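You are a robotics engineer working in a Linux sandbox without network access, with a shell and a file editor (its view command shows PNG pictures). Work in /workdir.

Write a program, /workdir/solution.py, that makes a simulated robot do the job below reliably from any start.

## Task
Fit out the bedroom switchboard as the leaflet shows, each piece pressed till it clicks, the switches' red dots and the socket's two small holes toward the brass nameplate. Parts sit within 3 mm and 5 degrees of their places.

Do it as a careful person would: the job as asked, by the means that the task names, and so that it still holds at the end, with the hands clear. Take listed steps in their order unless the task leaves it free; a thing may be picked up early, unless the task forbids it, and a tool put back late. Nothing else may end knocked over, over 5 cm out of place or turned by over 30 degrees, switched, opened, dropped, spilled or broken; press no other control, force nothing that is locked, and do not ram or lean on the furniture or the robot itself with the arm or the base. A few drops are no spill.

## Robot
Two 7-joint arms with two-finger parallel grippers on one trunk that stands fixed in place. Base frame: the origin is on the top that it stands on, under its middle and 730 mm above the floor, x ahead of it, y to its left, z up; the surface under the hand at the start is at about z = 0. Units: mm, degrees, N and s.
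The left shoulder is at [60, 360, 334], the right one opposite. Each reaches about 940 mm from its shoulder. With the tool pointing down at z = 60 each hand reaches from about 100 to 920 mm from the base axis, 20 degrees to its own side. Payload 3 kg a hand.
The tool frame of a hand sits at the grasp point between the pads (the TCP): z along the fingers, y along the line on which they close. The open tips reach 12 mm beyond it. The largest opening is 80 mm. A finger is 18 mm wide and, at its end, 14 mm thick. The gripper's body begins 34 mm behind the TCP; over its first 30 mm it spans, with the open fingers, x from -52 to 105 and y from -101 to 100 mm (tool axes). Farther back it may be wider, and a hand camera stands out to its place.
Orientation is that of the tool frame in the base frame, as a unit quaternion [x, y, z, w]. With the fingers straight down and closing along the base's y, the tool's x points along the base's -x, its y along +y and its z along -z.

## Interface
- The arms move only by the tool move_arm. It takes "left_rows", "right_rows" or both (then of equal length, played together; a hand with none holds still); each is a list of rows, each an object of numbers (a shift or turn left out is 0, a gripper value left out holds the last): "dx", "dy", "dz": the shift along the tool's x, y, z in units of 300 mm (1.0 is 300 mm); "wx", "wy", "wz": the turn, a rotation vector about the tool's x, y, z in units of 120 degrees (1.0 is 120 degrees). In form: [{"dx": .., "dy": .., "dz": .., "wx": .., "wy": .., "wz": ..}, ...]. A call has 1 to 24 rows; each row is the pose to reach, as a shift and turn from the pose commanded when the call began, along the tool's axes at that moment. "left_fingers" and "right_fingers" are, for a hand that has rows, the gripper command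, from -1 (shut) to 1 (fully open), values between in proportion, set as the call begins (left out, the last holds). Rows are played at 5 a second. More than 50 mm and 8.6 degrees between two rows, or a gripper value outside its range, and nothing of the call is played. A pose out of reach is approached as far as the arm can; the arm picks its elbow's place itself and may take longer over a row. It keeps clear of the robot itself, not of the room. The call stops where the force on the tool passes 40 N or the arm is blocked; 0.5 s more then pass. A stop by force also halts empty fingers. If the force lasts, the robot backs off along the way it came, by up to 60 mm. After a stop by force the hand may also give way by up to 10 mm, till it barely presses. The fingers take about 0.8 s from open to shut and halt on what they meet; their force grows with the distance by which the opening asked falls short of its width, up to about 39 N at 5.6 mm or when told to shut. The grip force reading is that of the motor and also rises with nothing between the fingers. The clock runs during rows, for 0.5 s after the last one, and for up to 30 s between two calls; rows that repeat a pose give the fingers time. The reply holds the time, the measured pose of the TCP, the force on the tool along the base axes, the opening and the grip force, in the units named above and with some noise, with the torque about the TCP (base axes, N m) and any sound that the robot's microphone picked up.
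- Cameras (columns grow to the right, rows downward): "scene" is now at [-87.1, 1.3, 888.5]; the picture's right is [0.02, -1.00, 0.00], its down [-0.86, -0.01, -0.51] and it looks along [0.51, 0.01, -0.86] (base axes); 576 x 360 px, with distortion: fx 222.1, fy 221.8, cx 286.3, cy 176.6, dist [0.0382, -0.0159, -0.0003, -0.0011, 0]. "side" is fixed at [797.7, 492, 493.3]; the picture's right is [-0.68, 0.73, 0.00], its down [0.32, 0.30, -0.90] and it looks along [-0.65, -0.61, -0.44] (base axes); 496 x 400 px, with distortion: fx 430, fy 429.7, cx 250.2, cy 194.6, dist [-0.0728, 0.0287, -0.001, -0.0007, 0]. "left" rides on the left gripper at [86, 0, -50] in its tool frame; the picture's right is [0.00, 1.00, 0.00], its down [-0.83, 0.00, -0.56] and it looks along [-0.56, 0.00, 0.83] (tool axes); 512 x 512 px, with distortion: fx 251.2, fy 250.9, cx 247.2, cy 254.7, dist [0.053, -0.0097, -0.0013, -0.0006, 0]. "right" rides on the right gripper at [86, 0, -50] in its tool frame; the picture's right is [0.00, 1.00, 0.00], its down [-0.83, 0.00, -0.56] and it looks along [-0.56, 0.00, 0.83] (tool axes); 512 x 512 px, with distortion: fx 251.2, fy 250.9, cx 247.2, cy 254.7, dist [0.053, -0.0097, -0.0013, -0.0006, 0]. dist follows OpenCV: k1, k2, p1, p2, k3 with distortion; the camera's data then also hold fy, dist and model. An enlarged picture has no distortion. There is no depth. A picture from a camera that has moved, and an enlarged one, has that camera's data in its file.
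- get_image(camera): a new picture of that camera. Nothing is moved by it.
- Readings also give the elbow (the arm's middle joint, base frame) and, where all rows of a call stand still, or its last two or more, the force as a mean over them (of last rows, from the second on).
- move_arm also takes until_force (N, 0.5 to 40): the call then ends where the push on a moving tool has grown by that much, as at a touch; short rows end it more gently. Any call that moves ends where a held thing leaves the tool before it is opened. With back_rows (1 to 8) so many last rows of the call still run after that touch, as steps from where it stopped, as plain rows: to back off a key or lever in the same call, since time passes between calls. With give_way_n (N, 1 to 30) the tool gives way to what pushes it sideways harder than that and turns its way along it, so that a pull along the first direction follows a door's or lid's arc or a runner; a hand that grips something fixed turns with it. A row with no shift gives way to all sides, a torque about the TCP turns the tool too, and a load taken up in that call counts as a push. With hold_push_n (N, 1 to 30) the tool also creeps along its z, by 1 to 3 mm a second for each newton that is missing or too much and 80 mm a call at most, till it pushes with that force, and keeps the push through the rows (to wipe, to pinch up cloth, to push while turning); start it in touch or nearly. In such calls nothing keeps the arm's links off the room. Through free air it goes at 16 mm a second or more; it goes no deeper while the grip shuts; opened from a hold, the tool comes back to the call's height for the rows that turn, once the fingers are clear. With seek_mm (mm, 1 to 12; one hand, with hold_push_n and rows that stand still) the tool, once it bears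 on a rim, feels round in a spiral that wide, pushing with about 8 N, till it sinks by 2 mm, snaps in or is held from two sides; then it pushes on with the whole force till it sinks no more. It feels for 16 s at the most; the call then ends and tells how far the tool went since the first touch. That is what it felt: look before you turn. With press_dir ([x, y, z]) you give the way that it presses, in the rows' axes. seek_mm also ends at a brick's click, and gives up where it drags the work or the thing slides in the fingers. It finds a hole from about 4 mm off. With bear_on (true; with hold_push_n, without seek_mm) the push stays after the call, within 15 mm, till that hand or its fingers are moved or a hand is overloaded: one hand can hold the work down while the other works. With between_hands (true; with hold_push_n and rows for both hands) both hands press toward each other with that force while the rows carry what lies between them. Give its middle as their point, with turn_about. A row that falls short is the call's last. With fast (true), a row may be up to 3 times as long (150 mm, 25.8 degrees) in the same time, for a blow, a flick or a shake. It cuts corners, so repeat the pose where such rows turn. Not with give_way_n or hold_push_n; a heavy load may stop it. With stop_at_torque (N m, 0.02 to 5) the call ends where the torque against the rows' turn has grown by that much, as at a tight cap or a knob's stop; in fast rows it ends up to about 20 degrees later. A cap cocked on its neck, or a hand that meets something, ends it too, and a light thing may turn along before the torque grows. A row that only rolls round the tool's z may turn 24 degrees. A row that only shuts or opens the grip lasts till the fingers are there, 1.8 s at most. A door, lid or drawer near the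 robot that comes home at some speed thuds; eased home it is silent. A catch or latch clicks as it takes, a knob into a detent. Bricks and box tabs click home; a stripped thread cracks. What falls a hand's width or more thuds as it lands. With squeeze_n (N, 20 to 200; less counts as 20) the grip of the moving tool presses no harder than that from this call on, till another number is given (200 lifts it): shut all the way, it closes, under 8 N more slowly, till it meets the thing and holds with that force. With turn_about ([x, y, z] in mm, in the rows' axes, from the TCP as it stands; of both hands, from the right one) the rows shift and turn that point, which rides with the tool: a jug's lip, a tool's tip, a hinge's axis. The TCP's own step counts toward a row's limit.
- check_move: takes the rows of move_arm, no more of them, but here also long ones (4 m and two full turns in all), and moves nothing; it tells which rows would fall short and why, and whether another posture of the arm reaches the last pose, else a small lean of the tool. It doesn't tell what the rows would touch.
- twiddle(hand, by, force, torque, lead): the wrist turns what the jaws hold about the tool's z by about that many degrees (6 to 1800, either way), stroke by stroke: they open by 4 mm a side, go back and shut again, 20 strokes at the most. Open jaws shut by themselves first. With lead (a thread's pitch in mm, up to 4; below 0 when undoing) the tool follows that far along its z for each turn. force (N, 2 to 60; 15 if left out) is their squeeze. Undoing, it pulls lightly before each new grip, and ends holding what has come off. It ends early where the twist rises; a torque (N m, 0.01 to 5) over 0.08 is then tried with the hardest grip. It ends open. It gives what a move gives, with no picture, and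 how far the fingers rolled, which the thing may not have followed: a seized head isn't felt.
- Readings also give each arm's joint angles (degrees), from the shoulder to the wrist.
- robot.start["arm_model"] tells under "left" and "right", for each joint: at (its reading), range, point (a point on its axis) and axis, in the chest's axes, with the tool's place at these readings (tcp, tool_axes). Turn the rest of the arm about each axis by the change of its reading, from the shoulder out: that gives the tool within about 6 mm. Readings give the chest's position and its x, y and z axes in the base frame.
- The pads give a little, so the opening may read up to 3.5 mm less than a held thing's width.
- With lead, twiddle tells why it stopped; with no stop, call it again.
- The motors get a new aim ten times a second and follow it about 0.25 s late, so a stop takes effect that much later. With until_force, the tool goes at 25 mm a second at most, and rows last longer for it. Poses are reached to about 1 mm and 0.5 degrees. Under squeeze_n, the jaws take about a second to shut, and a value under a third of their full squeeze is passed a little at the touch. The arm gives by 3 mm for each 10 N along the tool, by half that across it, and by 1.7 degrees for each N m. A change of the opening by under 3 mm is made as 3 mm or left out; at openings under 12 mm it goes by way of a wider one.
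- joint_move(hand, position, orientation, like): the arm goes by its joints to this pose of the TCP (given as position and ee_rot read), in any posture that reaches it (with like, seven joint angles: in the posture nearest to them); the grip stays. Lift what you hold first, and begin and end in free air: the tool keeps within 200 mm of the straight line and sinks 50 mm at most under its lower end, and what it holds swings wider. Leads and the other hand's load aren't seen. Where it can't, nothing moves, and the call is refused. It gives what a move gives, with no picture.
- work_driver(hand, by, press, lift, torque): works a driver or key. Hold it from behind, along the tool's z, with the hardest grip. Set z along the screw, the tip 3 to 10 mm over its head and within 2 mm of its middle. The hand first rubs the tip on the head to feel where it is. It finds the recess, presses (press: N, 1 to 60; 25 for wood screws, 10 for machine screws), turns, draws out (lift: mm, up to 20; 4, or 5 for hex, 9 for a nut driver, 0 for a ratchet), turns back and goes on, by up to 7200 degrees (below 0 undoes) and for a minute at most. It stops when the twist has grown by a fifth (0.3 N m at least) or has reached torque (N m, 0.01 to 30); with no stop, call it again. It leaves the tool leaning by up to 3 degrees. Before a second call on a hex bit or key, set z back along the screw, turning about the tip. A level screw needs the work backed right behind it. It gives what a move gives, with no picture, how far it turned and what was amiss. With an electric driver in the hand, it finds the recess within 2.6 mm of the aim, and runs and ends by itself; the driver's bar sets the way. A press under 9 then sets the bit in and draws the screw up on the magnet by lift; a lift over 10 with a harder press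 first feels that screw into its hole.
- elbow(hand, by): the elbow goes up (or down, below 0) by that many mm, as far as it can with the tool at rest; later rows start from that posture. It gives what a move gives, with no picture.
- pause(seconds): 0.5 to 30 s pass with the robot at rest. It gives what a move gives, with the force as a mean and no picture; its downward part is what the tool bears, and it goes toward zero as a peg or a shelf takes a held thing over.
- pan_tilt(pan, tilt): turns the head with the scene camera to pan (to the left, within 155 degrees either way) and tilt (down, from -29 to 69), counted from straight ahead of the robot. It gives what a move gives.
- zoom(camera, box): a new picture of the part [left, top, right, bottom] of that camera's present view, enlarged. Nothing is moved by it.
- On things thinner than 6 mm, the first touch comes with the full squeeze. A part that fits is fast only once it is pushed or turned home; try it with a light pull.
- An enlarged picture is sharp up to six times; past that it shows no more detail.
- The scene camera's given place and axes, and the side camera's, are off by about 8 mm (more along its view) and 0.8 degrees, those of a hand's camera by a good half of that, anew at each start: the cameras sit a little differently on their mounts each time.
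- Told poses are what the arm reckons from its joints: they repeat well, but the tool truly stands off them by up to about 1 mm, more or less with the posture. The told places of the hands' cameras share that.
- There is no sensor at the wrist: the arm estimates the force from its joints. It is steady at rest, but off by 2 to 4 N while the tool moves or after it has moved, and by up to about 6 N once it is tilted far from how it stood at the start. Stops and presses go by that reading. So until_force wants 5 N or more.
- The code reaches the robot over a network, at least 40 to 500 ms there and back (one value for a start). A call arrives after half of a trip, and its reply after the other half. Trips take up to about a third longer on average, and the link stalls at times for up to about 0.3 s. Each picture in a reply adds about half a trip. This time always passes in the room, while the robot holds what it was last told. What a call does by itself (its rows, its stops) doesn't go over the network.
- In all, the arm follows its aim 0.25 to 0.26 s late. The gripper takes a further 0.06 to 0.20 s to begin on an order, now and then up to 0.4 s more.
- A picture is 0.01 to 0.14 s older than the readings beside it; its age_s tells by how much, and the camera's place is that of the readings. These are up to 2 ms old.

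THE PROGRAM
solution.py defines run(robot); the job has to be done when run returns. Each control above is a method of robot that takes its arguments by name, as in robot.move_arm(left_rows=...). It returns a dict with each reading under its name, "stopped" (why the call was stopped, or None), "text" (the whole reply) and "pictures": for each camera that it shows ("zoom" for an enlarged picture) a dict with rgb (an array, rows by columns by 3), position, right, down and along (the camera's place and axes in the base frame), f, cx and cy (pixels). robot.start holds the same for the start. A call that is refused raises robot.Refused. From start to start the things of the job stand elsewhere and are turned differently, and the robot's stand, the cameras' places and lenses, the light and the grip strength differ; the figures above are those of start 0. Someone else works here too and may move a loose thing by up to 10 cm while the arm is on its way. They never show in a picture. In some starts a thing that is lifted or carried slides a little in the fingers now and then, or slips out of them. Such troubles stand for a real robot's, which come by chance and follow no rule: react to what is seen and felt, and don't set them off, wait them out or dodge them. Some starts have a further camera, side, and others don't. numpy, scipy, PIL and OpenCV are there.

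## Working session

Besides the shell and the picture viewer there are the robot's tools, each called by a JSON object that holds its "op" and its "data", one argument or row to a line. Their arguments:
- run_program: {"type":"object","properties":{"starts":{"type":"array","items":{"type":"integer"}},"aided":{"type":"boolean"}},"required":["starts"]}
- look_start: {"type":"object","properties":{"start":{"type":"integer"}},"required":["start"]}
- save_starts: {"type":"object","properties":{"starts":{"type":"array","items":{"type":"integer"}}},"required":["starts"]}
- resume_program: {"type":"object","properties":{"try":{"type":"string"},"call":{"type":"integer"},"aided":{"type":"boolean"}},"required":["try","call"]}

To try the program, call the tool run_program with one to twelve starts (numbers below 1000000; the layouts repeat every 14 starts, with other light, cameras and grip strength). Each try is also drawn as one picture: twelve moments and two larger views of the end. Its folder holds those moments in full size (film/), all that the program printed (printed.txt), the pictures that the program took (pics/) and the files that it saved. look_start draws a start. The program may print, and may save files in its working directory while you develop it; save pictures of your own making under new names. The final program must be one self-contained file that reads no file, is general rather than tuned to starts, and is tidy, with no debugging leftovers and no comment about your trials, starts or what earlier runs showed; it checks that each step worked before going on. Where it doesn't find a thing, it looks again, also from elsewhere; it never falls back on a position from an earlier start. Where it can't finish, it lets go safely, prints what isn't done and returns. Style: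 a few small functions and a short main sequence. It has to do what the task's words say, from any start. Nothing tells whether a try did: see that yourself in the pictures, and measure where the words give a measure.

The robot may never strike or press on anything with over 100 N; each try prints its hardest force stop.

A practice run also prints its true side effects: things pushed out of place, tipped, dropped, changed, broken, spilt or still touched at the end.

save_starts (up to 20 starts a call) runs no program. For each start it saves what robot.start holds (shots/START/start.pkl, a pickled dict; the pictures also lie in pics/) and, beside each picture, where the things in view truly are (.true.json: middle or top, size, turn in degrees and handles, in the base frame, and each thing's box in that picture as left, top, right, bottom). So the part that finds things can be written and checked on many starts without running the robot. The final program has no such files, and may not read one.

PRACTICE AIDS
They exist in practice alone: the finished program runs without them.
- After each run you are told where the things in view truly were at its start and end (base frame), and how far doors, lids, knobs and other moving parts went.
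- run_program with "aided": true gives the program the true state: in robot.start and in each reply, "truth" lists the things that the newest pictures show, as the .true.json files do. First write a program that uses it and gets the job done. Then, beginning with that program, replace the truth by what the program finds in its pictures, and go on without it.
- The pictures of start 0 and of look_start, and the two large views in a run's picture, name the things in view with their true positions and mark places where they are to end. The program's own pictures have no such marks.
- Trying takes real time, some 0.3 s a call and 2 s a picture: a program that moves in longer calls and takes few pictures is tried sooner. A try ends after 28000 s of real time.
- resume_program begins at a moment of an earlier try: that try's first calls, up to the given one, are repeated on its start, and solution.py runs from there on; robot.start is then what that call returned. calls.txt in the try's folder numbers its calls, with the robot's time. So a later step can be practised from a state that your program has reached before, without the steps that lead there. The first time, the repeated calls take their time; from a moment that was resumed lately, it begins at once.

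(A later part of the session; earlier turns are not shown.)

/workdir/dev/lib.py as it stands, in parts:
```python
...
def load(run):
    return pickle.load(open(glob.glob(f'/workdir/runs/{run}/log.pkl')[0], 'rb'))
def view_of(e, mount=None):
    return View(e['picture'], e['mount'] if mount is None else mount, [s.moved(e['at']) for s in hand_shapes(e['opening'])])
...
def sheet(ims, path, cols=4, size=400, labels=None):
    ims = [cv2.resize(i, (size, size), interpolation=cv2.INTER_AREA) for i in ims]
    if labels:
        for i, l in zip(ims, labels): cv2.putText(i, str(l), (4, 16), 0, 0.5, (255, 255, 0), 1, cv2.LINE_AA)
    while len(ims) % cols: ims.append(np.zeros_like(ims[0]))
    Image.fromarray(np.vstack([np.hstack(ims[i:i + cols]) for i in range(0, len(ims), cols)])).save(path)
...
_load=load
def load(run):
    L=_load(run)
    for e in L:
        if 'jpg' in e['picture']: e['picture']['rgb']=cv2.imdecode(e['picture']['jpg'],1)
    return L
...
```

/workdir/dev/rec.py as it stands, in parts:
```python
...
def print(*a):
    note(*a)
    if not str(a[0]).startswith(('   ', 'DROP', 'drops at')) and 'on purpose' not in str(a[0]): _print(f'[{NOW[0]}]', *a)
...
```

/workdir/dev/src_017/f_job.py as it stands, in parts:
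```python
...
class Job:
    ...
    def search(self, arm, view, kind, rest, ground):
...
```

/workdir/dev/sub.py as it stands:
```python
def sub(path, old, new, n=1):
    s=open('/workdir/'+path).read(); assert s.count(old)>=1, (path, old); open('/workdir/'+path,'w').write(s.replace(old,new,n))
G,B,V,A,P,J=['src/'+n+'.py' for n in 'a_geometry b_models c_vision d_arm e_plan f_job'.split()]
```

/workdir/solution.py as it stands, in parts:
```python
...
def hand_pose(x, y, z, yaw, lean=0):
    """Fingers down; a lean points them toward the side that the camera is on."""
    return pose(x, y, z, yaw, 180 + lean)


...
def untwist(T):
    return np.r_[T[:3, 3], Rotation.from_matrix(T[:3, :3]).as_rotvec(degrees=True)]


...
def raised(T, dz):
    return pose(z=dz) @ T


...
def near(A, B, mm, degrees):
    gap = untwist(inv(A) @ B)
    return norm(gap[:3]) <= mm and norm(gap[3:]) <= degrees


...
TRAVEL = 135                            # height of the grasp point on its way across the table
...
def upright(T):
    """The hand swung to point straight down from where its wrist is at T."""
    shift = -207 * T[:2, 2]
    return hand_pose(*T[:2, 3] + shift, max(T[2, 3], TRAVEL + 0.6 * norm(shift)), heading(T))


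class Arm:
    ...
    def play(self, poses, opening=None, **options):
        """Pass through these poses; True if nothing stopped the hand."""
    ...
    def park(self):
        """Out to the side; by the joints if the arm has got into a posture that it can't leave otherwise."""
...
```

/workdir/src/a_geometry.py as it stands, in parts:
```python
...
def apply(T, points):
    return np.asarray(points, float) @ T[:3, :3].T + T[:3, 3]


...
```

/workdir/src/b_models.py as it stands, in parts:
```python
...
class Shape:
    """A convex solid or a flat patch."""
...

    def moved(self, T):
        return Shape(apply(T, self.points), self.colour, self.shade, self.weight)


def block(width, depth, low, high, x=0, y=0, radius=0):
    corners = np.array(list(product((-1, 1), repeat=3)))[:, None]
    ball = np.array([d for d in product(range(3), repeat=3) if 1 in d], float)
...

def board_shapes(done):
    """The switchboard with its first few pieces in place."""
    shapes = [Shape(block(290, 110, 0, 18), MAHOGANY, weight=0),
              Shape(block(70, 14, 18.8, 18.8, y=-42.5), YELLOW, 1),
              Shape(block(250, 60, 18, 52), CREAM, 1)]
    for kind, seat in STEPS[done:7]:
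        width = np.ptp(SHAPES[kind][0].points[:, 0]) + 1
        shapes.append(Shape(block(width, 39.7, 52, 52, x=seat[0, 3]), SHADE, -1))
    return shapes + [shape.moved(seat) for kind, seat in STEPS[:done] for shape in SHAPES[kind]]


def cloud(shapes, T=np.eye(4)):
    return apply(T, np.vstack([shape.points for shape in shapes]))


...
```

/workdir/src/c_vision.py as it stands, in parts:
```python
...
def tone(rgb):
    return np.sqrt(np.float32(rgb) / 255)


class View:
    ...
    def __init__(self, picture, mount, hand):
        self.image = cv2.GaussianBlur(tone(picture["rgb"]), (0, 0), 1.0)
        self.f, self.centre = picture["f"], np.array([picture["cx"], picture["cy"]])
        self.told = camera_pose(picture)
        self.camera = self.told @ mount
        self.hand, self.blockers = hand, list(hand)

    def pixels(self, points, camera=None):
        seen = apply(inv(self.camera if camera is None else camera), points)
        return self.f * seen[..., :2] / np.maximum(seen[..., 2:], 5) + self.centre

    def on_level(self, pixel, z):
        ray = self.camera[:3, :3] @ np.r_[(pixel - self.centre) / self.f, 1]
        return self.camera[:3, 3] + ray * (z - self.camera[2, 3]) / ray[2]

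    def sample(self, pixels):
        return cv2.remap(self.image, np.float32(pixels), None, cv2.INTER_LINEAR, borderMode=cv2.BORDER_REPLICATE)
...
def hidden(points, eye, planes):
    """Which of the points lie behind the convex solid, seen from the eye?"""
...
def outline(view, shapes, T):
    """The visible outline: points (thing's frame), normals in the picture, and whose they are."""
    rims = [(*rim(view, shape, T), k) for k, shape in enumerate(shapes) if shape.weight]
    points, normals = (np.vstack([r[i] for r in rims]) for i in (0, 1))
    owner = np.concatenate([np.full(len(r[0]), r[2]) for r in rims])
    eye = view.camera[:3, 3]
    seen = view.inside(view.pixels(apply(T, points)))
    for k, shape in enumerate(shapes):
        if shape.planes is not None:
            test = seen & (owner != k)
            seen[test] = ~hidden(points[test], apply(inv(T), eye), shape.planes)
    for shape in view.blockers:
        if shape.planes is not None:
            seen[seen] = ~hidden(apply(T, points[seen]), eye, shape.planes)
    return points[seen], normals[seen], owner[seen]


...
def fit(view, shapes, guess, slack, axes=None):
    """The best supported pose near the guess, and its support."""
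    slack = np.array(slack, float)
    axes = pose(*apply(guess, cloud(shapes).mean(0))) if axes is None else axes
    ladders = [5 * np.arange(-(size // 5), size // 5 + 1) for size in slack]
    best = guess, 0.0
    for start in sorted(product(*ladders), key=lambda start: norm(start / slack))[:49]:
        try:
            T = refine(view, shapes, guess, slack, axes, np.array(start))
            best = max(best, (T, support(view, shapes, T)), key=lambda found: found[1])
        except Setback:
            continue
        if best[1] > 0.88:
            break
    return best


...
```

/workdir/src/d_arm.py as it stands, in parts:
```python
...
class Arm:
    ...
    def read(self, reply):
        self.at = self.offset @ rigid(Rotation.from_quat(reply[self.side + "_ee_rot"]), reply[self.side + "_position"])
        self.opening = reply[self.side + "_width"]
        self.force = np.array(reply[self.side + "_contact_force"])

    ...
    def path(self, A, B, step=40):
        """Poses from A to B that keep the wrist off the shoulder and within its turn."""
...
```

View /workdir/pics/a.png

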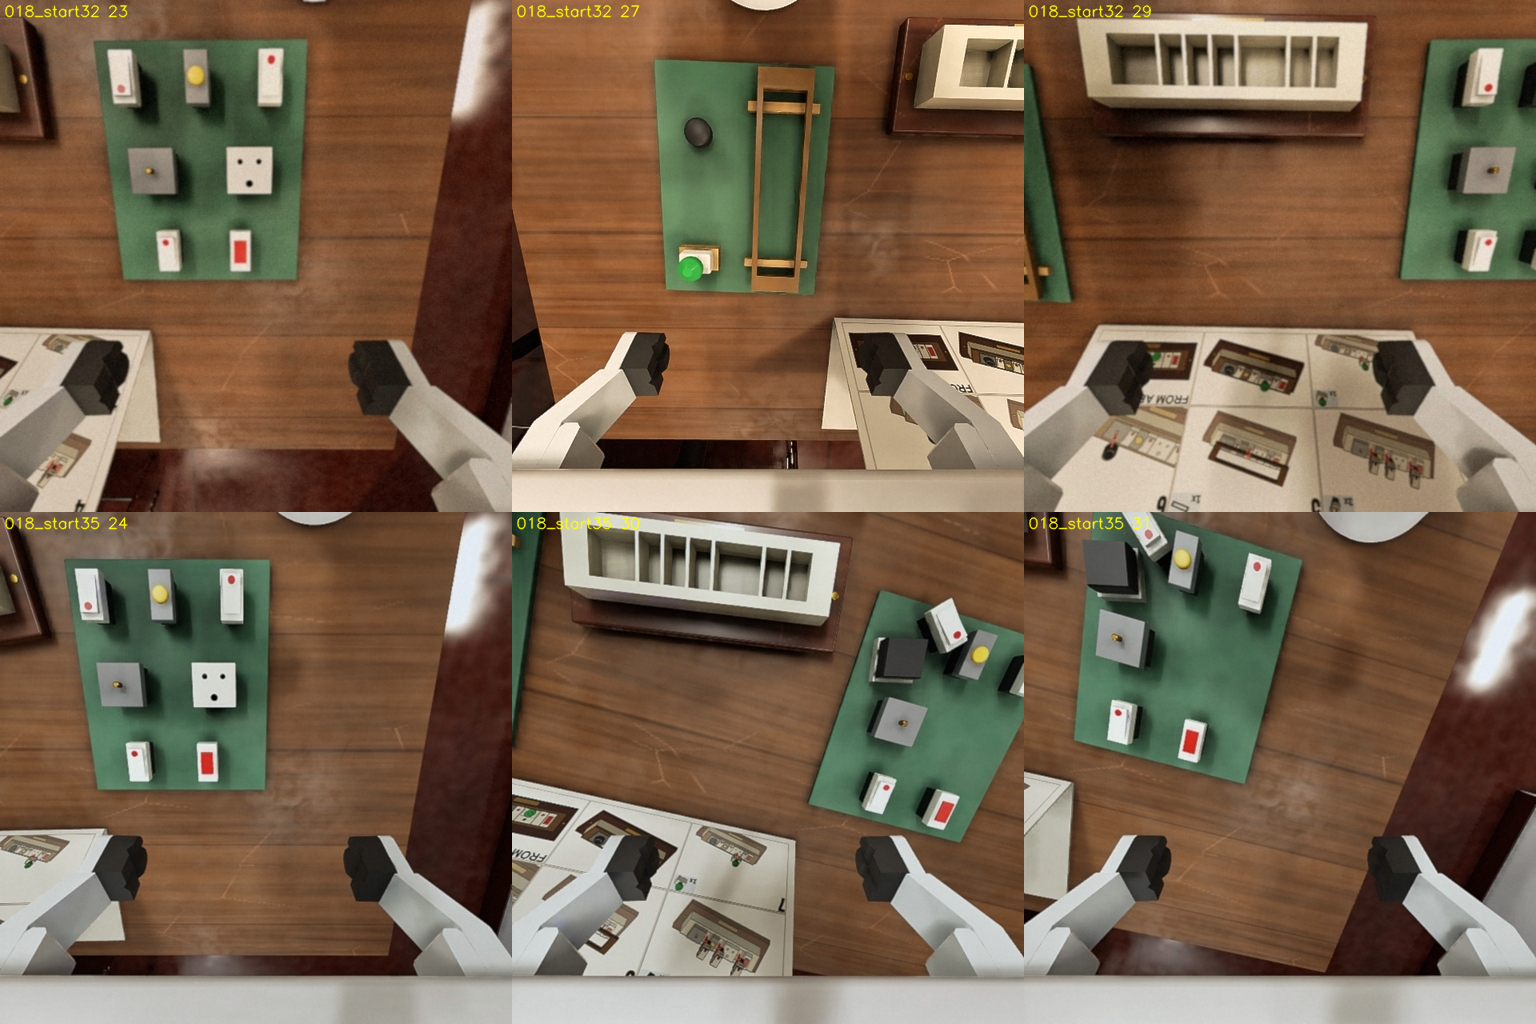

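```bash
cd /workdir && cp -r src dev/src_018 && cat > /tmp/e1.py <<'E'
exec(open('/workdir/dev/sub.py').read())
sub(B, '''    def moved(self, T):
        return Shape(apply(T, self.points), self.colour, self.shade, self.weight)
''', '''    def moved(self, T):
        shape = copy(self)
        shape.points, shape.mark = apply(T, self.points), False
        shape.planes = None if self.planes is None else self.planes @ inv(T)
        return shape
''')
sub(B, '''def board_shapes(done):''', '''@cache
def board_shapes(done):''')
sub(V, '''        self.hand, self.blockers = hand, list(hand)

''', '''        self.hand, self.blockers = hand, list(hand)

    def past(self, blockers, points):
        """The view with those of these blockers that may hide any of the points."""
        view, pixels = copy(self), self.pixels(points)
        low, high = pixels.min(0) - self.f / 10, pixels.max(0) + self.f / 10
        spans = {shape: self.pixels(shape.points) for shape in blockers if shape.planes is not None}
        view.blockers = [shape for shape, span in spans.items() if all(span.min(0) < high) and all(span.max(0) > low)]
        return view

''')
sub(V, '''    for shape in view.blockers:
        if shape.planes is not None:
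            seen[seen] = ~hidden(apply(T, points[seen]), eye, shape.planes)
''', '''    for shape in view.blockers:
        if shape.planes is not None:
            seen[seen] = ~hidden(apply(T, points[seen]), eye, shape.planes)
''')
sub(V, '''    slack = np.array(slack, float)
    axes =''', '''    view, slack = view.past(view.blockers, cloud(shapes, guess)), np.array(slack, float)
    axes =''')
E
python3 /tmp/e1.py && cat > dev/stray1.py <<'E'
exec(open('/workdir/dev/lib.py').read())
ims=[];lab=[]
for r,k in eval(sys.argv[1]):
    L=load(r); idx=[i for i,e in enumerate(L) if 'lookout' in e['why']]
    e=L[idx[k]]; v=view_of(e); im=v.image; red,green,blue=im.transpose(2,0,1)
    warm=(red-blue)/(red+blue+0.02); lush=(green-red)/(green+red+0.02)
    ims+= [e['picture']['rgb'], cv2.applyColorMap(np.uint8((warm*255/0.3).clip(0,255)),cv2.COLORMAP_JET)[...,::-1].copy(), cv2.applyColorMap(np.uint8(((lush+0.15)*255/0.3).clip(0,255)),cv2.COLORMAP_JET)[...,::-1].copy()]; lab+=[f'{r} {idx[k]}','warm 0..0.3','lush -.15...15']
sheet(ims,'/workdir/pics/a.png',3,440,lab)
E
python3 dev/stray1.py "[('018_start32',6),('018_start35',6),('018_start30',5)]"
```

```text
(no output)
```

View /workdir/pics/a.png

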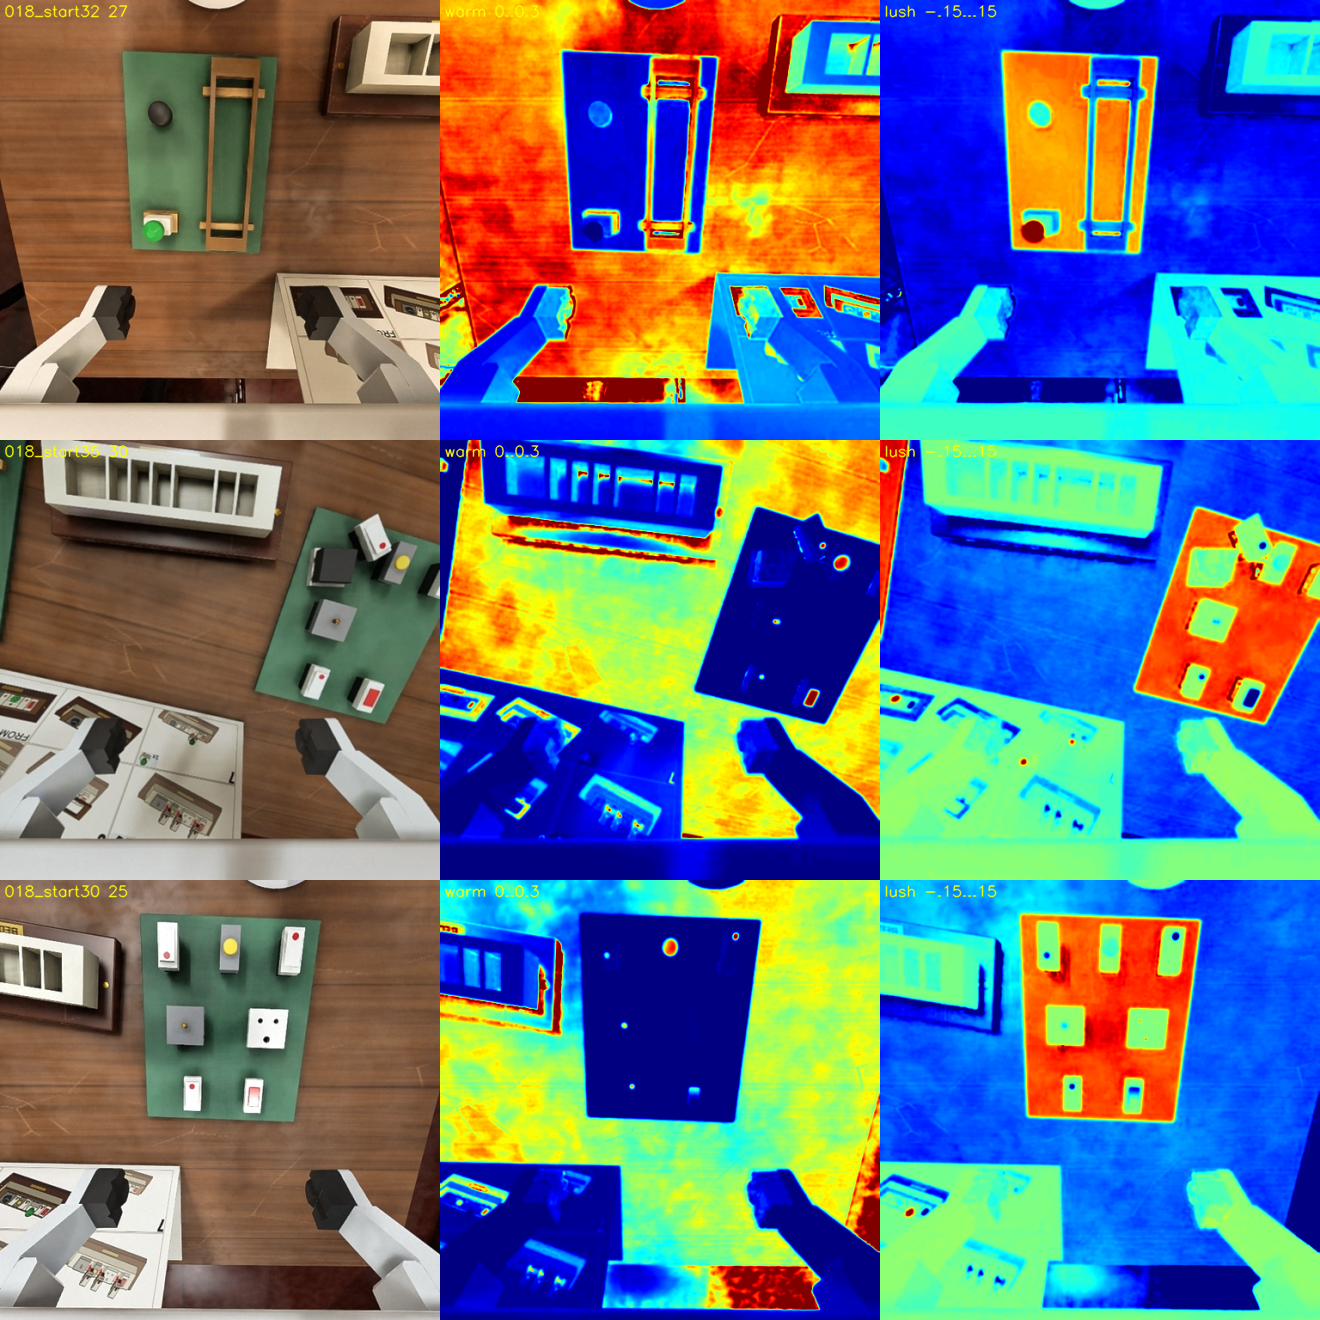

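```bash
cd /workdir && cat > dev/wb.py <<'E'
exec(open('/workdir/dev/lib.py').read())
import os
np.set_printoptions(precision=3)
for r in sorted(glob.glob('/workdir/runs/01[78]_*')):
    L=_load(os.path.basename(r)); line=os.path.basename(r)
    for side in ('left','right'):
        st=np.array(Image.open(f'{r}/pics/000_{side}.png').convert('RGB'))
        w0=np.median(tone(st[-30:]).reshape(-1,3),axis=0)
        e=next(e for e in L if e['side']==side and 'lookout' in e['why']); e['picture']['rgb']=cv2.imdecode(e['picture']['jpg'],1)
        im=view_of(e).image; w1=np.median(im[-30:].reshape(-1,3),axis=0)
        b=im/(w0/w0.mean()); lush=(b[...,1]-b[...,0])/(b[...,1]+b[...,0]+0.02)
        top=lush[:300]; bright=b[330:460].sum(2)>np.quantile(b[330:460].sum(2),0.8)
        line+=f' | {w0/w0.mean()} {w0.mean():.2f} d{(w1/w1.mean()-w0/w0.mean())[::2]} wood {np.median(top[top<-0.03]):.3f} leaf {np.median(lush[330:460][bright]):.3f}'
    print(line)
E
python3 dev/wb.py
```

```text
017_start15 | [1.009 1.004 0.987] 0.84 d[-0.012  0.014] wood -0.073 leaf 0.007 | [1.075 0.998 0.927] 0.70 d[0.01  0.004] wood -0.063 leaf 0.024
017_start16 | [1.01  0.998 0.992] 0.80 d[-0.01   0.009] wood -0.073 leaf 0.006 | [1.001 0.998 1.001] 0.76 d[-0.023  0.024] wood -0.067 leaf 0.014
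017_start17 | [1.05  0.998 0.952] 0.66 d[-0.034  0.035] wood -0.074 leaf 0.017 | [1.085 0.993 0.921] 0.72 d[-0.024  0.021] wood -0.069 leaf 0.022
017_start18 | [1.179 0.923 0.898] 0.42 d[-0.159  0.082] wood -0.049 leaf 0.123 | [1.162 0.948 0.89 ] 0.43 d[ 0.012 -0.017] wood -0.044 leaf 0.086
017_start19 | [0.987 1.008 1.005] 0.74 d[-0.018  0.019] wood -0.071 leaf 0.005 | [1.015 0.999 0.986] 0.55 d[ 0.059 -0.034] wood -0.070 leaf 0.016
017_start20 | [1.044 1.007 0.949] 0.64 d[-0.028  0.026] wood -0.064 leaf 0.023 | [1.067 1.009 0.924] 0.60 d[-0.031  0.03 ] wood -0.070 leaf 0.017
017_start21 | [1.046 1.002 0.952] 0.69 d[-0.025  0.025] wood -0.066 leaf 0.021 | [1.041 0.994 0.965] 0.53 d[-0.01   0.009] wood -0.071 leaf 0.016
017_start22 | [1.032 0.998 0.97 ] 0.75 d[-0.019  0.02 ] wood -0.073 leaf 0.013 | [1.008 1.    0.992] 0.70 d[-0.019  0.017] wood -0.076 leaf 0.010
017_start23 | [1.037 1.001 0.961] 0.81 d[-0.021  0.023] wood -0.070 leaf 0.017 | [1.013 1.001 0.985] 0.70 d[-0.022  0.021] wood -0.075 leaf 0.012
017_start24 | [1.039 1.003 0.958] 0.79 d[-0.02   0.021] wood -0.070 leaf 0.010 | [1.051 0.999 0.949] 0.67 d[-0.027  0.028] wood -0.069 leaf 0.017
017_start25 | [1.056 0.997 0.947] 0.72 d[-0.027  0.026] wood -0.063 leaf 0.028 | [1.061 0.996 0.944] 0.59 d[-0.033  0.027] wood -0.059 leaf 0.030
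017_start26 | [1.14  0.95  0.911] 0.47 d[-0.075  0.011] wood -0.044 leaf 0.076 | [1.062 1.001 0.937] 0.79 d[ 0.197 -0.118] wood -0.076 leaf 0.016
018_start28 | [1.044 1.003 0.953] 0.72 d[-0.027  0.03 ] wood -0.069 leaf 0.020 | [1.055 0.997 0.948] 0.61 d[-0.026  0.023] wood -0.063 leaf 0.024
018_start29 | [1.271 0.89  0.839] 0.37 d[-0.222  0.109] wood -0.040 leaf 0.163 | [1.07 1.   0.93] 0.68 d[-0.039  0.039] wood -0.073 leaf 0.020
018_start30 | [1.035 0.992 0.973] 0.64 d[-0.011 -0.   ] wood -0.060 leaf 0.021 | [1.011 1.007 0.983] 0.70 d[-0.021  0.024] wood -0.079 leaf 0.010
018_start31 | [1.061 0.999 0.94 ] 0.81 d[-0.033  0.032] wood -0.074 leaf 0.020 | [1.061 1.001 0.937] 0.62 d[ 0.112 -0.058] wood -0.073 leaf 0.018
018_start32 | [1.065 1.007 0.928] 0.68 d[-0.011  0.011] wood -0.083 leaf 0.010 | [1.082 1.008 0.91 ] 0.76 d[-0.037  0.041] wood -0.078 leaf 0.014
018_start33 | [1.029 1.001 0.97 ] 0.75 d[-0.021  0.022] wood -0.072 leaf 0.011 | [1.105 0.954 0.941] 0.40 d[ 0.072 -0.056] wood -0.044 leaf 0.076
018_start34 | [1.013 0.999 0.987] 0.91 d[-0.008  0.01 ] wood -0.078 leaf 0.006 | [1.044 1.001 0.955] 0.73 d[-0.028  0.025] wood -0.063 leaf 0.018
018_start35 | [1.032 1.005 0.962] 0.73 d[-0.033  0.035] wood -0.075 leaf 0.015 | [1.049 1.008 0.943] 0.68 d[-0.023  0.026] wood -0.078 leaf 0.010
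018_start36 | [1.082 1.005 0.913] 0.70 d[-0.022  0.022] wood -0.070 leaf 0.022 | [1.052 1.01  0.938] 0.76 d[-0.031  0.032] wood -0.078 leaf 0.013
018_start37 | [1.036 1.008 0.955] 0.58 d[-0.006  0.005] wood -0.073 leaf 0.012 | [1.046 1.007 0.948] 0.74 d[-0.024  0.024] wood -0.066 leaf 0.020
018_start38 | [1.076 0.949 0.975] 0.39 d[-0.081  0.022] wood -0.039 leaf 0.065 | [1.04  0.996 0.964] 0.56 d[ 0.029 -0.021] wood -0.064 leaf 0.015
018_start39 | [1.136 0.932 0.932] 0.39 d[-0.134  0.059] wood -0.046 leaf 0.103 | [1.024 1.003 0.973] 0.81 d[-0.023  0.025] wood -0.078 leaf 0.010
```

```bash
cd /workdir && cat > dev/cm.py <<'E'

def run(robot):
    import time
    arms = [Arm(robot, "left"), Arm(robot, "right")]
    for arm in arms:
        arm.play(arm.path(arm.aim, raised(arm.aim, 50)))
    for arm in arms: arm.park()
    def check(arm, stops):
        steps = [untwist(inv(arm.aim) @ T) / np.repeat([300, 120], 3) for T in stops]
        rows = [dict(zip(("dx", "dy", "dz", "wx", "wy", "wz"), step.tolist())) for step in steps]
        t0 = time.time()
        try:
            r = robot.check_move(**{arm.side + "_rows": rows})
            print(arm.side, len(rows), f'{time.time() - t0:.1f}s', {k: v for k, v in r.items() if not k.startswith(('left_', 'right_', 'chest', 'head', 'pictures'))})
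        except robot.Refused as e: print('REFUSED', e)
    def way(arm, A, T):
        up, over = (raised(P, max(0, TRAVEL - P[2, 3])) for P in (A, T))
        stops = [A, up, upright(up), upright(over), over, T]
        return sum([arm.path(A, B) for A, B in zip(stops, stops[1:]) if not near(A, B, 1, 1)], [])
    L, R = arms
    for arm, T in ((L, hand_pose(300, 200, 40, 0)), (R, hand_pose(220, 350, 40, 60, 30)), (R, hand_pose(150, 0, 40, 0, -40)), (L, hand_pose(300, 200, 40, 100)), (L, hand_pose(1300, 200, 40, 0))):
        p = way(arm, arm.aim, T)
        check(arm, [p[k] for k in np.linspace(0, len(p) - 1, 12).astype(int)])
    check(L, [hand_pose(300, 200, 40, 0)])
    p = way(L, L.aim, hand_pose(300, 200, 40, -170)); check(L, [p[k] for k in np.linspace(0, len(p) - 1, 8).astype(int)])
E
cat src/[a-z]_*.py dev/cm.py > solution.py
```

```text
(no output)
```

{"op": "run_program", "data": {
  "starts": [0],
  "aided": true
}}

```text
start 0: the program ran to its end; ended at 12 s after 11 calls; force stops 0; side effects: none; picture: runs/019_start0/film.png
truly, at the start (base frame, mm): empty switchboard middle [210.0, -84.0, 26.0], turned -91.0 degrees; indicator module middle [380.0, 245.0, 26.0], turned -90.0 degrees; bell module middle [210.0, 205.0, 26.0], turned -90.0 degrees; socket module middle [295.0, 255.0, 24.0], turned -90.0 degrees; regulator module middle [295.0, 155.0, 29.0], turned -90.0 degrees; switch module middle [210.0, 275.0, 27.0], turned -90.0 degrees; switch module middle [210.0, 135.0, 27.0], turned 90.0 degrees; switch module middle [380.0, 165.0, 27.0], turned -90.0 degrees; cover frame middle [306.0, -314.0, 21.0], turned 4.0 degrees; fan knob middle [253.0, -414.0, 17.0], turned -86.0 degrees; night light middle [398.0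, -403.0, 45.0], turned -86.0 degrees; switchboard leaflet middle [557.0, -19.0, 133.0], turned -89.0 degrees; cover board middle [309.0, -359.0, 13.0], turned -86.0 degrees; module board middle [295.0, 205.0, 4.0], turned -90.0 degrees
truly, at the end (base frame, mm): empty switchboard middle [210.0, -84.0, 26.0], turned -91.0 degrees; indicator module middle [380.0, 245.0, 26.0], turned -90.0 degrees; bell module middle [210.0, 205.0, 26.0], turned -90.0 degrees; socket module middle [295.0, 255.0, 24.0], turned -90.0 degrees; regulator module middle [295.0, 155.0, 29.0], turned -90.0 degrees; switch module middle [210.0, 275.0, 27.0], turned -90.0 degrees; switch module middle [210.0, 135.0, 27.0], turned 90.0 degrees; switch module middle [380.0, 165.0, 27.0], turned -90.0 degrees; cover frame middle [306.0, -314.0, 21.0], turned 4.0 degrees; fan knob middle [253.0, -414.0, 17.0], turned -86.0 degrees; night light middle [398.0, -403.0, 45.0], turned -86.0 degrees; cover board middle [309.0, -359.0, 13.0], turned -86.0 degrees
, 25.0]}, {'name': 'fan knob', 'centre': [253.0, -414.0, 17.0], 'size': [31.0, 31.0, 17.0], 'yaw': -86.0, 'tilt': 0, 'foot_top_z': [8.0, 25.0]}, {'name': 'night light', 'centre': [398.0, -403.0, 45.0], 'size': [36.0, 27.0, 67.0], 'yaw': -86.0, 'tilt': 0, 'foot_top_z': [11.0, 78.0]}, {'name': 'cover board', 'centre': [309.0, -359.0, 13.0], 'size': [200.0, 270.0, 26.0], 'yaw': -86.0, 'tilt': 0, 'foot_top_z': [0.0, 26.0]}]}
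left 8 1.8s {'stopped': None, 'text': 'left hand would fall short: row 7, 8 (row 7: joint 7 at its end (1 is at the shoulder); short by 13.0 mm and 61.0 degrees; another posture of the arm reaches the last pose)', 'left hand would fall short': 'row 7, 8 (row 7: joint 7 at its end (1 is at the shoulder); short by 13.0 mm and 61.0 degrees; another posture of the arm reaches the last pose)', 'truth': [{'name': 'empty switchboard', 'centre': [210.0, -84.0, 26.0], 'size': [290.0, 110.0, 52.0], 'yaw': -91.0, 'tilt': 0, 'foot_top_z': [0.0, 52.0]}, {'name': 'indicator module', 'centre': [380.0, 245.0, 26.0], 'size': [22.0, 45.0, 35.0], 'yaw': -90.0, 'tilt': 0, 'foot_top_z': [8.0, 43.0]}, {'name': 'bell module', 'centre': [210.0, 205.0, 26.0], 'size': [22.0, 45.0, 36.0], 'yaw': -90.0, 'tilt': 0, 'foot_top_z': [8.0, 44.0]}, {'name': 'socket module', 'centre': [295.0, 255.0, 24.0], 'size': [45.0, 45.0, 32.0], 'yaw': -90.0, 'tilt': 0, 'foot_top_z': [8.0, 40.0]}, {'name': 'regulator module', 'centre': [295.0, 155.0, 29.0], 'size': [45.0, 45.0, 42.0], 'yaw': -90.0, 'tilt': 0, 'foot_top_z': [8.0, 50.0]}, {'name': 'switch module', 'centre': [210.0, 275.0, 27.0], 'size': [22.0, 45.0, 37.0], 'yaw': -90.0, 'tilt': 0, 'foot_top_z': [8.0, 45.0]}, {'name': 'switch module', 'centre': [210.0, 135.0, 27.0], 'size': [22.0, 45.0, 37.0], 'yaw': 90.0, 'tilt': 0, 'foot_top_z': [8.0, 45.0]}, {'name': 'switch module', 'centre': [380.0, 165.0, 27.0], 'size': [22.0, 45.0, 37.0], 'yaw': -90.0, 'tilt': 0, 'foot_top_z': [8.0, 45.0]}, {'name': 'cover frame', 'centre': [306.0, -314.0, 21.0], 'size': [250.0, 60.0, 9.0], 'yaw': 4.0, 'tilt': 0, 'foot_top_z': [16.0, 25.0]}, {'name': 'fan knob', 'centre': [253.0, -414.0, 17.0], 'size': [31.0, 31.0, 17.0], 'yaw': -86.0, 'tilt': 0, 'foot_top_z': [8.0, 25.0]}, {'name':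 'night light', 'centre': [398.0, -403.0, 45.0], 'size': [36.0, 27.0, 67.0], 'yaw': -86.0, 'tilt': 0, 'foot_top_z': [11.0, 78.0]}, {'name': 'cover board', 'centre': [309.0, -359.0, 13.0], 'size': [200.0, 270.0, 26.0], 'yaw': -86.0, 'tilt': 0, 'foot_top_z': [0.0, 26.0]}]}
```

```bash
cd /workdir && sed -e "s/'truth'.*//" runs/019_start0/printed.txt | cut -c1-420; cat runs/019_start0/calls.txt | cut -c1-150; cat runs/017_start*/printed.txt | grep -i "setback" | sed 's/^\[[0-9]*\] //' | cut -c1-110 | sort | uniq -c | sort -rn
```

```text
left 12 0.8s {'stopped': None, 'text': 'every row is in reach', 'every row is in reach': '', 
right 12 1.1s {'stopped': None, 'text': 'right hand would fall short: row 10, 11, 12 (row 10: the arm is stretched; short by 23.0 mm and 3.0 degrees; no clear posture reaches the last pose from here; it does with the tool turned by [28.0, 5.0, -11.0] degrees about the base axes)', 'right hand would fall short': 'row 10, 11, 12 (row 10: the arm is stretched; short by 23.0 mm and 3.0 degrees; no clear posture reaches t
right 12 1.0s {'stopped': None, 'text': 'right hand would fall short: row 4, 5, 6, 7, 8, 11, 12 (row 4: joint 4 at its end (1 is at the shoulder); short by 369.0 mm and 0.0 degrees; no clear posture reaches the last pose from here; it does with the tool turned by [-16.0, 21.0, -14.0] degrees about the base axes)', 'right hand would fall short': 'row 4, 5, 6, 7, 8, 11, 12 (row 4: joint 4 at its end (1 is at the should
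left 12 0.6s {'stopped': None, 'text': 'every row is in reach', 'every row is in reach': '', 
left 12 1.0s {'stopped': None, 'text': 'left hand would fall short: row 7, 8, 9, 10, 11, 12 (row 7: the arm is stretched; short by 6.0 mm and 0.0 degrees; no clear posture reaches the last pose from here)', 'left hand would fall short': 'row 7, 8, 9, 10, 11, 12 (row 7: the arm is stretched; short by 6.0 mm and 0.0 degrees; no clear posture reaches the last pose from here)', 
left 1 0.6s {'stopped': None, 'text': 'left hand would fall short: row 1 (row 1: joint 2, 4 at its end (1 is at the shoulder); short by 317.0 mm and 17.0 degrees; another posture of the arm reaches the last pose)', 'left hand would fall short': 'row 1 (row 1: joint 2, 4 at its end (1 is at the shoulder); short by 317.0 mm and 17.0 degrees; another posture of the arm reaches the last pose)', 
left 8 1.8s {'stopped': None, 'text': 'left hand would fall short: row 7, 8 (row 7: joint 7 at its end (1 is at the shoulder); short by 13.0 mm and 61.0 degrees; another posture of the arm reaches the last pose)', 'left hand would fall short': 'row 7, 8 (row 7: joint 7 at its end (1 is at the shoulder); short by 13.0 mm and 61.0 degrees; another posture of the arm reaches the last pose)', 
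1 1.0 s move_arm
2 2.2 s move_arm
3 6.6 s move_arm
4 10.0 s move_arm
5 10.3 s check_move
6 10.5 s check_move
7 10.8 s check_move
8 11.1 s check_move
9 11.3 s check_move
10 11.6 s check_move
11 11.9 s check_move
      6 Setback: no frame was found.
      5 Setback: the right hand did not get where it was sent.
      4 Setback: no socket was found.
      4 Setback: no light was found.
      4 Setback: no knob was found.
      2 Setback: the switchboard is not where it was.
      2 Setback: the frame is not where it was.
      2 Setback: the frame did not click home.
      1 Setback: the switchboard was not found.
```

```bash
cd /workdir && cat > dev/slides.py <<'E'
import glob,re,sys,numpy as np
for r in sorted(sum([glob.glob(f'/workdir/runs/{p}_*') for p in sys.argv[1:]],[])):
    T=open(r+'/trace.txt').read().split('\n')
    for i,l in enumerate(T):
        m=re.search(r'v(\d+) (\S+) (\w+) sure (\S+) moved \[(.*?)\]',l)
        if m and not m[3].startswith('board') and ('line_up' in m[2] or 'set_down' in m[2]):
            v=np.array(m[5].split(),float)
            if np.linalg.norm(v[:3])>2 or np.linalg.norm(v[3:])>4:
                nxt=[x.split('] ',1)[1].strip()[:60] for x in T[i+1:i+40] if re.search('seated|Setback|sought',x)][:2]
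                print(r[-11:],m[1],m[2][:8],m[3],m[4],v,nxt)
E
python3 dev/slides.py 017 018
```

```text
017_start15 34 line_up/ regulator 0.95 [ 0.2 -0.2  6.   0.1 -0.6  0. ] ['seated [ 0.1 -0.1  0.1 -0.1  0.1 -0. ] 1.0', 'seated [-0.1  0.3 -0.   0.1  0.1 -0.1] 0.9565217391304348']
017_start20 57 line_up/ switch 0.93 [ 0.1 -0.2  4.2  0.6 -0.5 -0.2] ['seated [-0.   0.3  0.4  0.  -0.2 -0.2] 1.0']
017_start20 67 line_up/ switch 0.95 [ 0.  -0.1  5.6 -0.  -0.1  0. ] ['seated [ 0.2 -0.2  0.1  0.   0.   0.1] 0.9615384615384616', 'Setback: the frame is not where it was.']
017_start25 33 line_up/ regulator 0.99 [ 0.2 -0.   2.8 -0.  -0.6 -0. ] ['seated [-0.1 -0.1  0.4  0.1  0.  -0. ] 1.0', 'seated [ 0.2 -0.4  0.1  0.  -0.2  0. ] 0.9050632911392406']
017_start26 86 line_up/ frame 0.92 [-0.3 -0.1  2.6 -0.   4.5  0.2] ['seated [-0.  -0.1 -0.5  0.2 -0.1 -0.1] 0.8821292775665399', 'seated [-0.7 -0.9 -0.7  0.   0.4 -0.1] 1.0']
018_start29 45 line_up/ socket 0.98 [ 0.1 -0.2  2.1  0.  -0.1 -0. ] ['seated [ 0.   0.   0.2  0.1 -0.   0. ] 0.9157303370786517', 'seated [-0.1  0.   0.4 -0.   0.  -0. ] 1.0']
018_start31 42 line_up/ indicator 0.97 [-0.2 -0.1  4.7 -0.1 -0.1  0. ] ['sought [ 4.2  0.  10.9 -0.2 -0.  -0.6] [0.1 0.  2.6]', 'Setback: the switchboard is not where it was.']
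018_start31 43 line_up/ indicator 0.90 [-0.3  0.1  4.4 -0.   3.4 -0. ] ['sought [ 4.2  0.  10.9 -0.2 -0.  -0.6] [0.1 0.  2.6]', 'Setback: the switchboard is not where it was.']
018_start32 83 line_up/ socket 0.95 [ 0.4 -0.   3.4  0.1  0.2 -0.2] ['seated [ 0.2 -0.   0.1  0.1 -0.1  0.1] 0.6839080459770115', 'seated [-0.   0.   0.3  0.  -0.   0. ] 0.9931972789115646']
018_start32 90 line_up/ regulator 0.84 [-0.4 -0.1  2.2  0.1  0.7 -0. ] ['seated [-0.   0.   0.3  0.  -0.   0. ] 0.9931972789115646', 'Setback: the indicator is not where it was.']
018_start33 30 line_up/ socket 0.94 [ 0.2 -0.   5.2 -0.2 -0.7 -0.1] ['seated [ 0.  -0.1  0.3 -0.1 -0.   0.1] 0.8959537572254336', 'Setback: the left hand did not get where it was sent.']
018_start34 107 line_up/ switch 0.99 [ 0.1 -0.   2.   0.1 -0.6 -0.1] ['seated [-0.2  0.3  0.2 -0.1 -0.3 -0. ] 1.0', 'Setback: dropped on purpose.']
018_start34 307 line_up/ frame 0.80 [-3.7 -0.1  2.6  0.3  9.1 -0.5] ['seated [ 0.1  0.1 -1.  -0.1  0.4 -0.1] 0.8233082706766918', 'Setback: dropped on purpose.']
018_start34 322 advance/ knob 0.90 [-2.4 -0.   3.5 -0.   2.1  0. ] ['seated [ 0.4  0.1  0.4  0.4  0.  -0.1] 0.9186046511627907']
018_start35 63 advance/ socket 0.68 [-1.2  0.5 -0.9  0.   4.5  0.2] ['seated [-0.1  0.4  0.4  0.1  0.   0. ] 0.9130434782608695']
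018_start37 52 line_up/ socket 0.33 [-1.7  0.   1.3 -0.  -1.   0. ] ['seated [ 0.  -0.3  0.4 -0.2 -0.1  0.2] 0.2', 'Setback: the socket did not click home.']
018_start37 52 line_up/ socket 0.94 [-0.2 -0.   4.2 -0.2 -2.6  0.1] ['seated [ 0.  -0.3  0.4 -0.2 -0.1  0.2] 0.2', 'Setback: the socket did not click home.']
```

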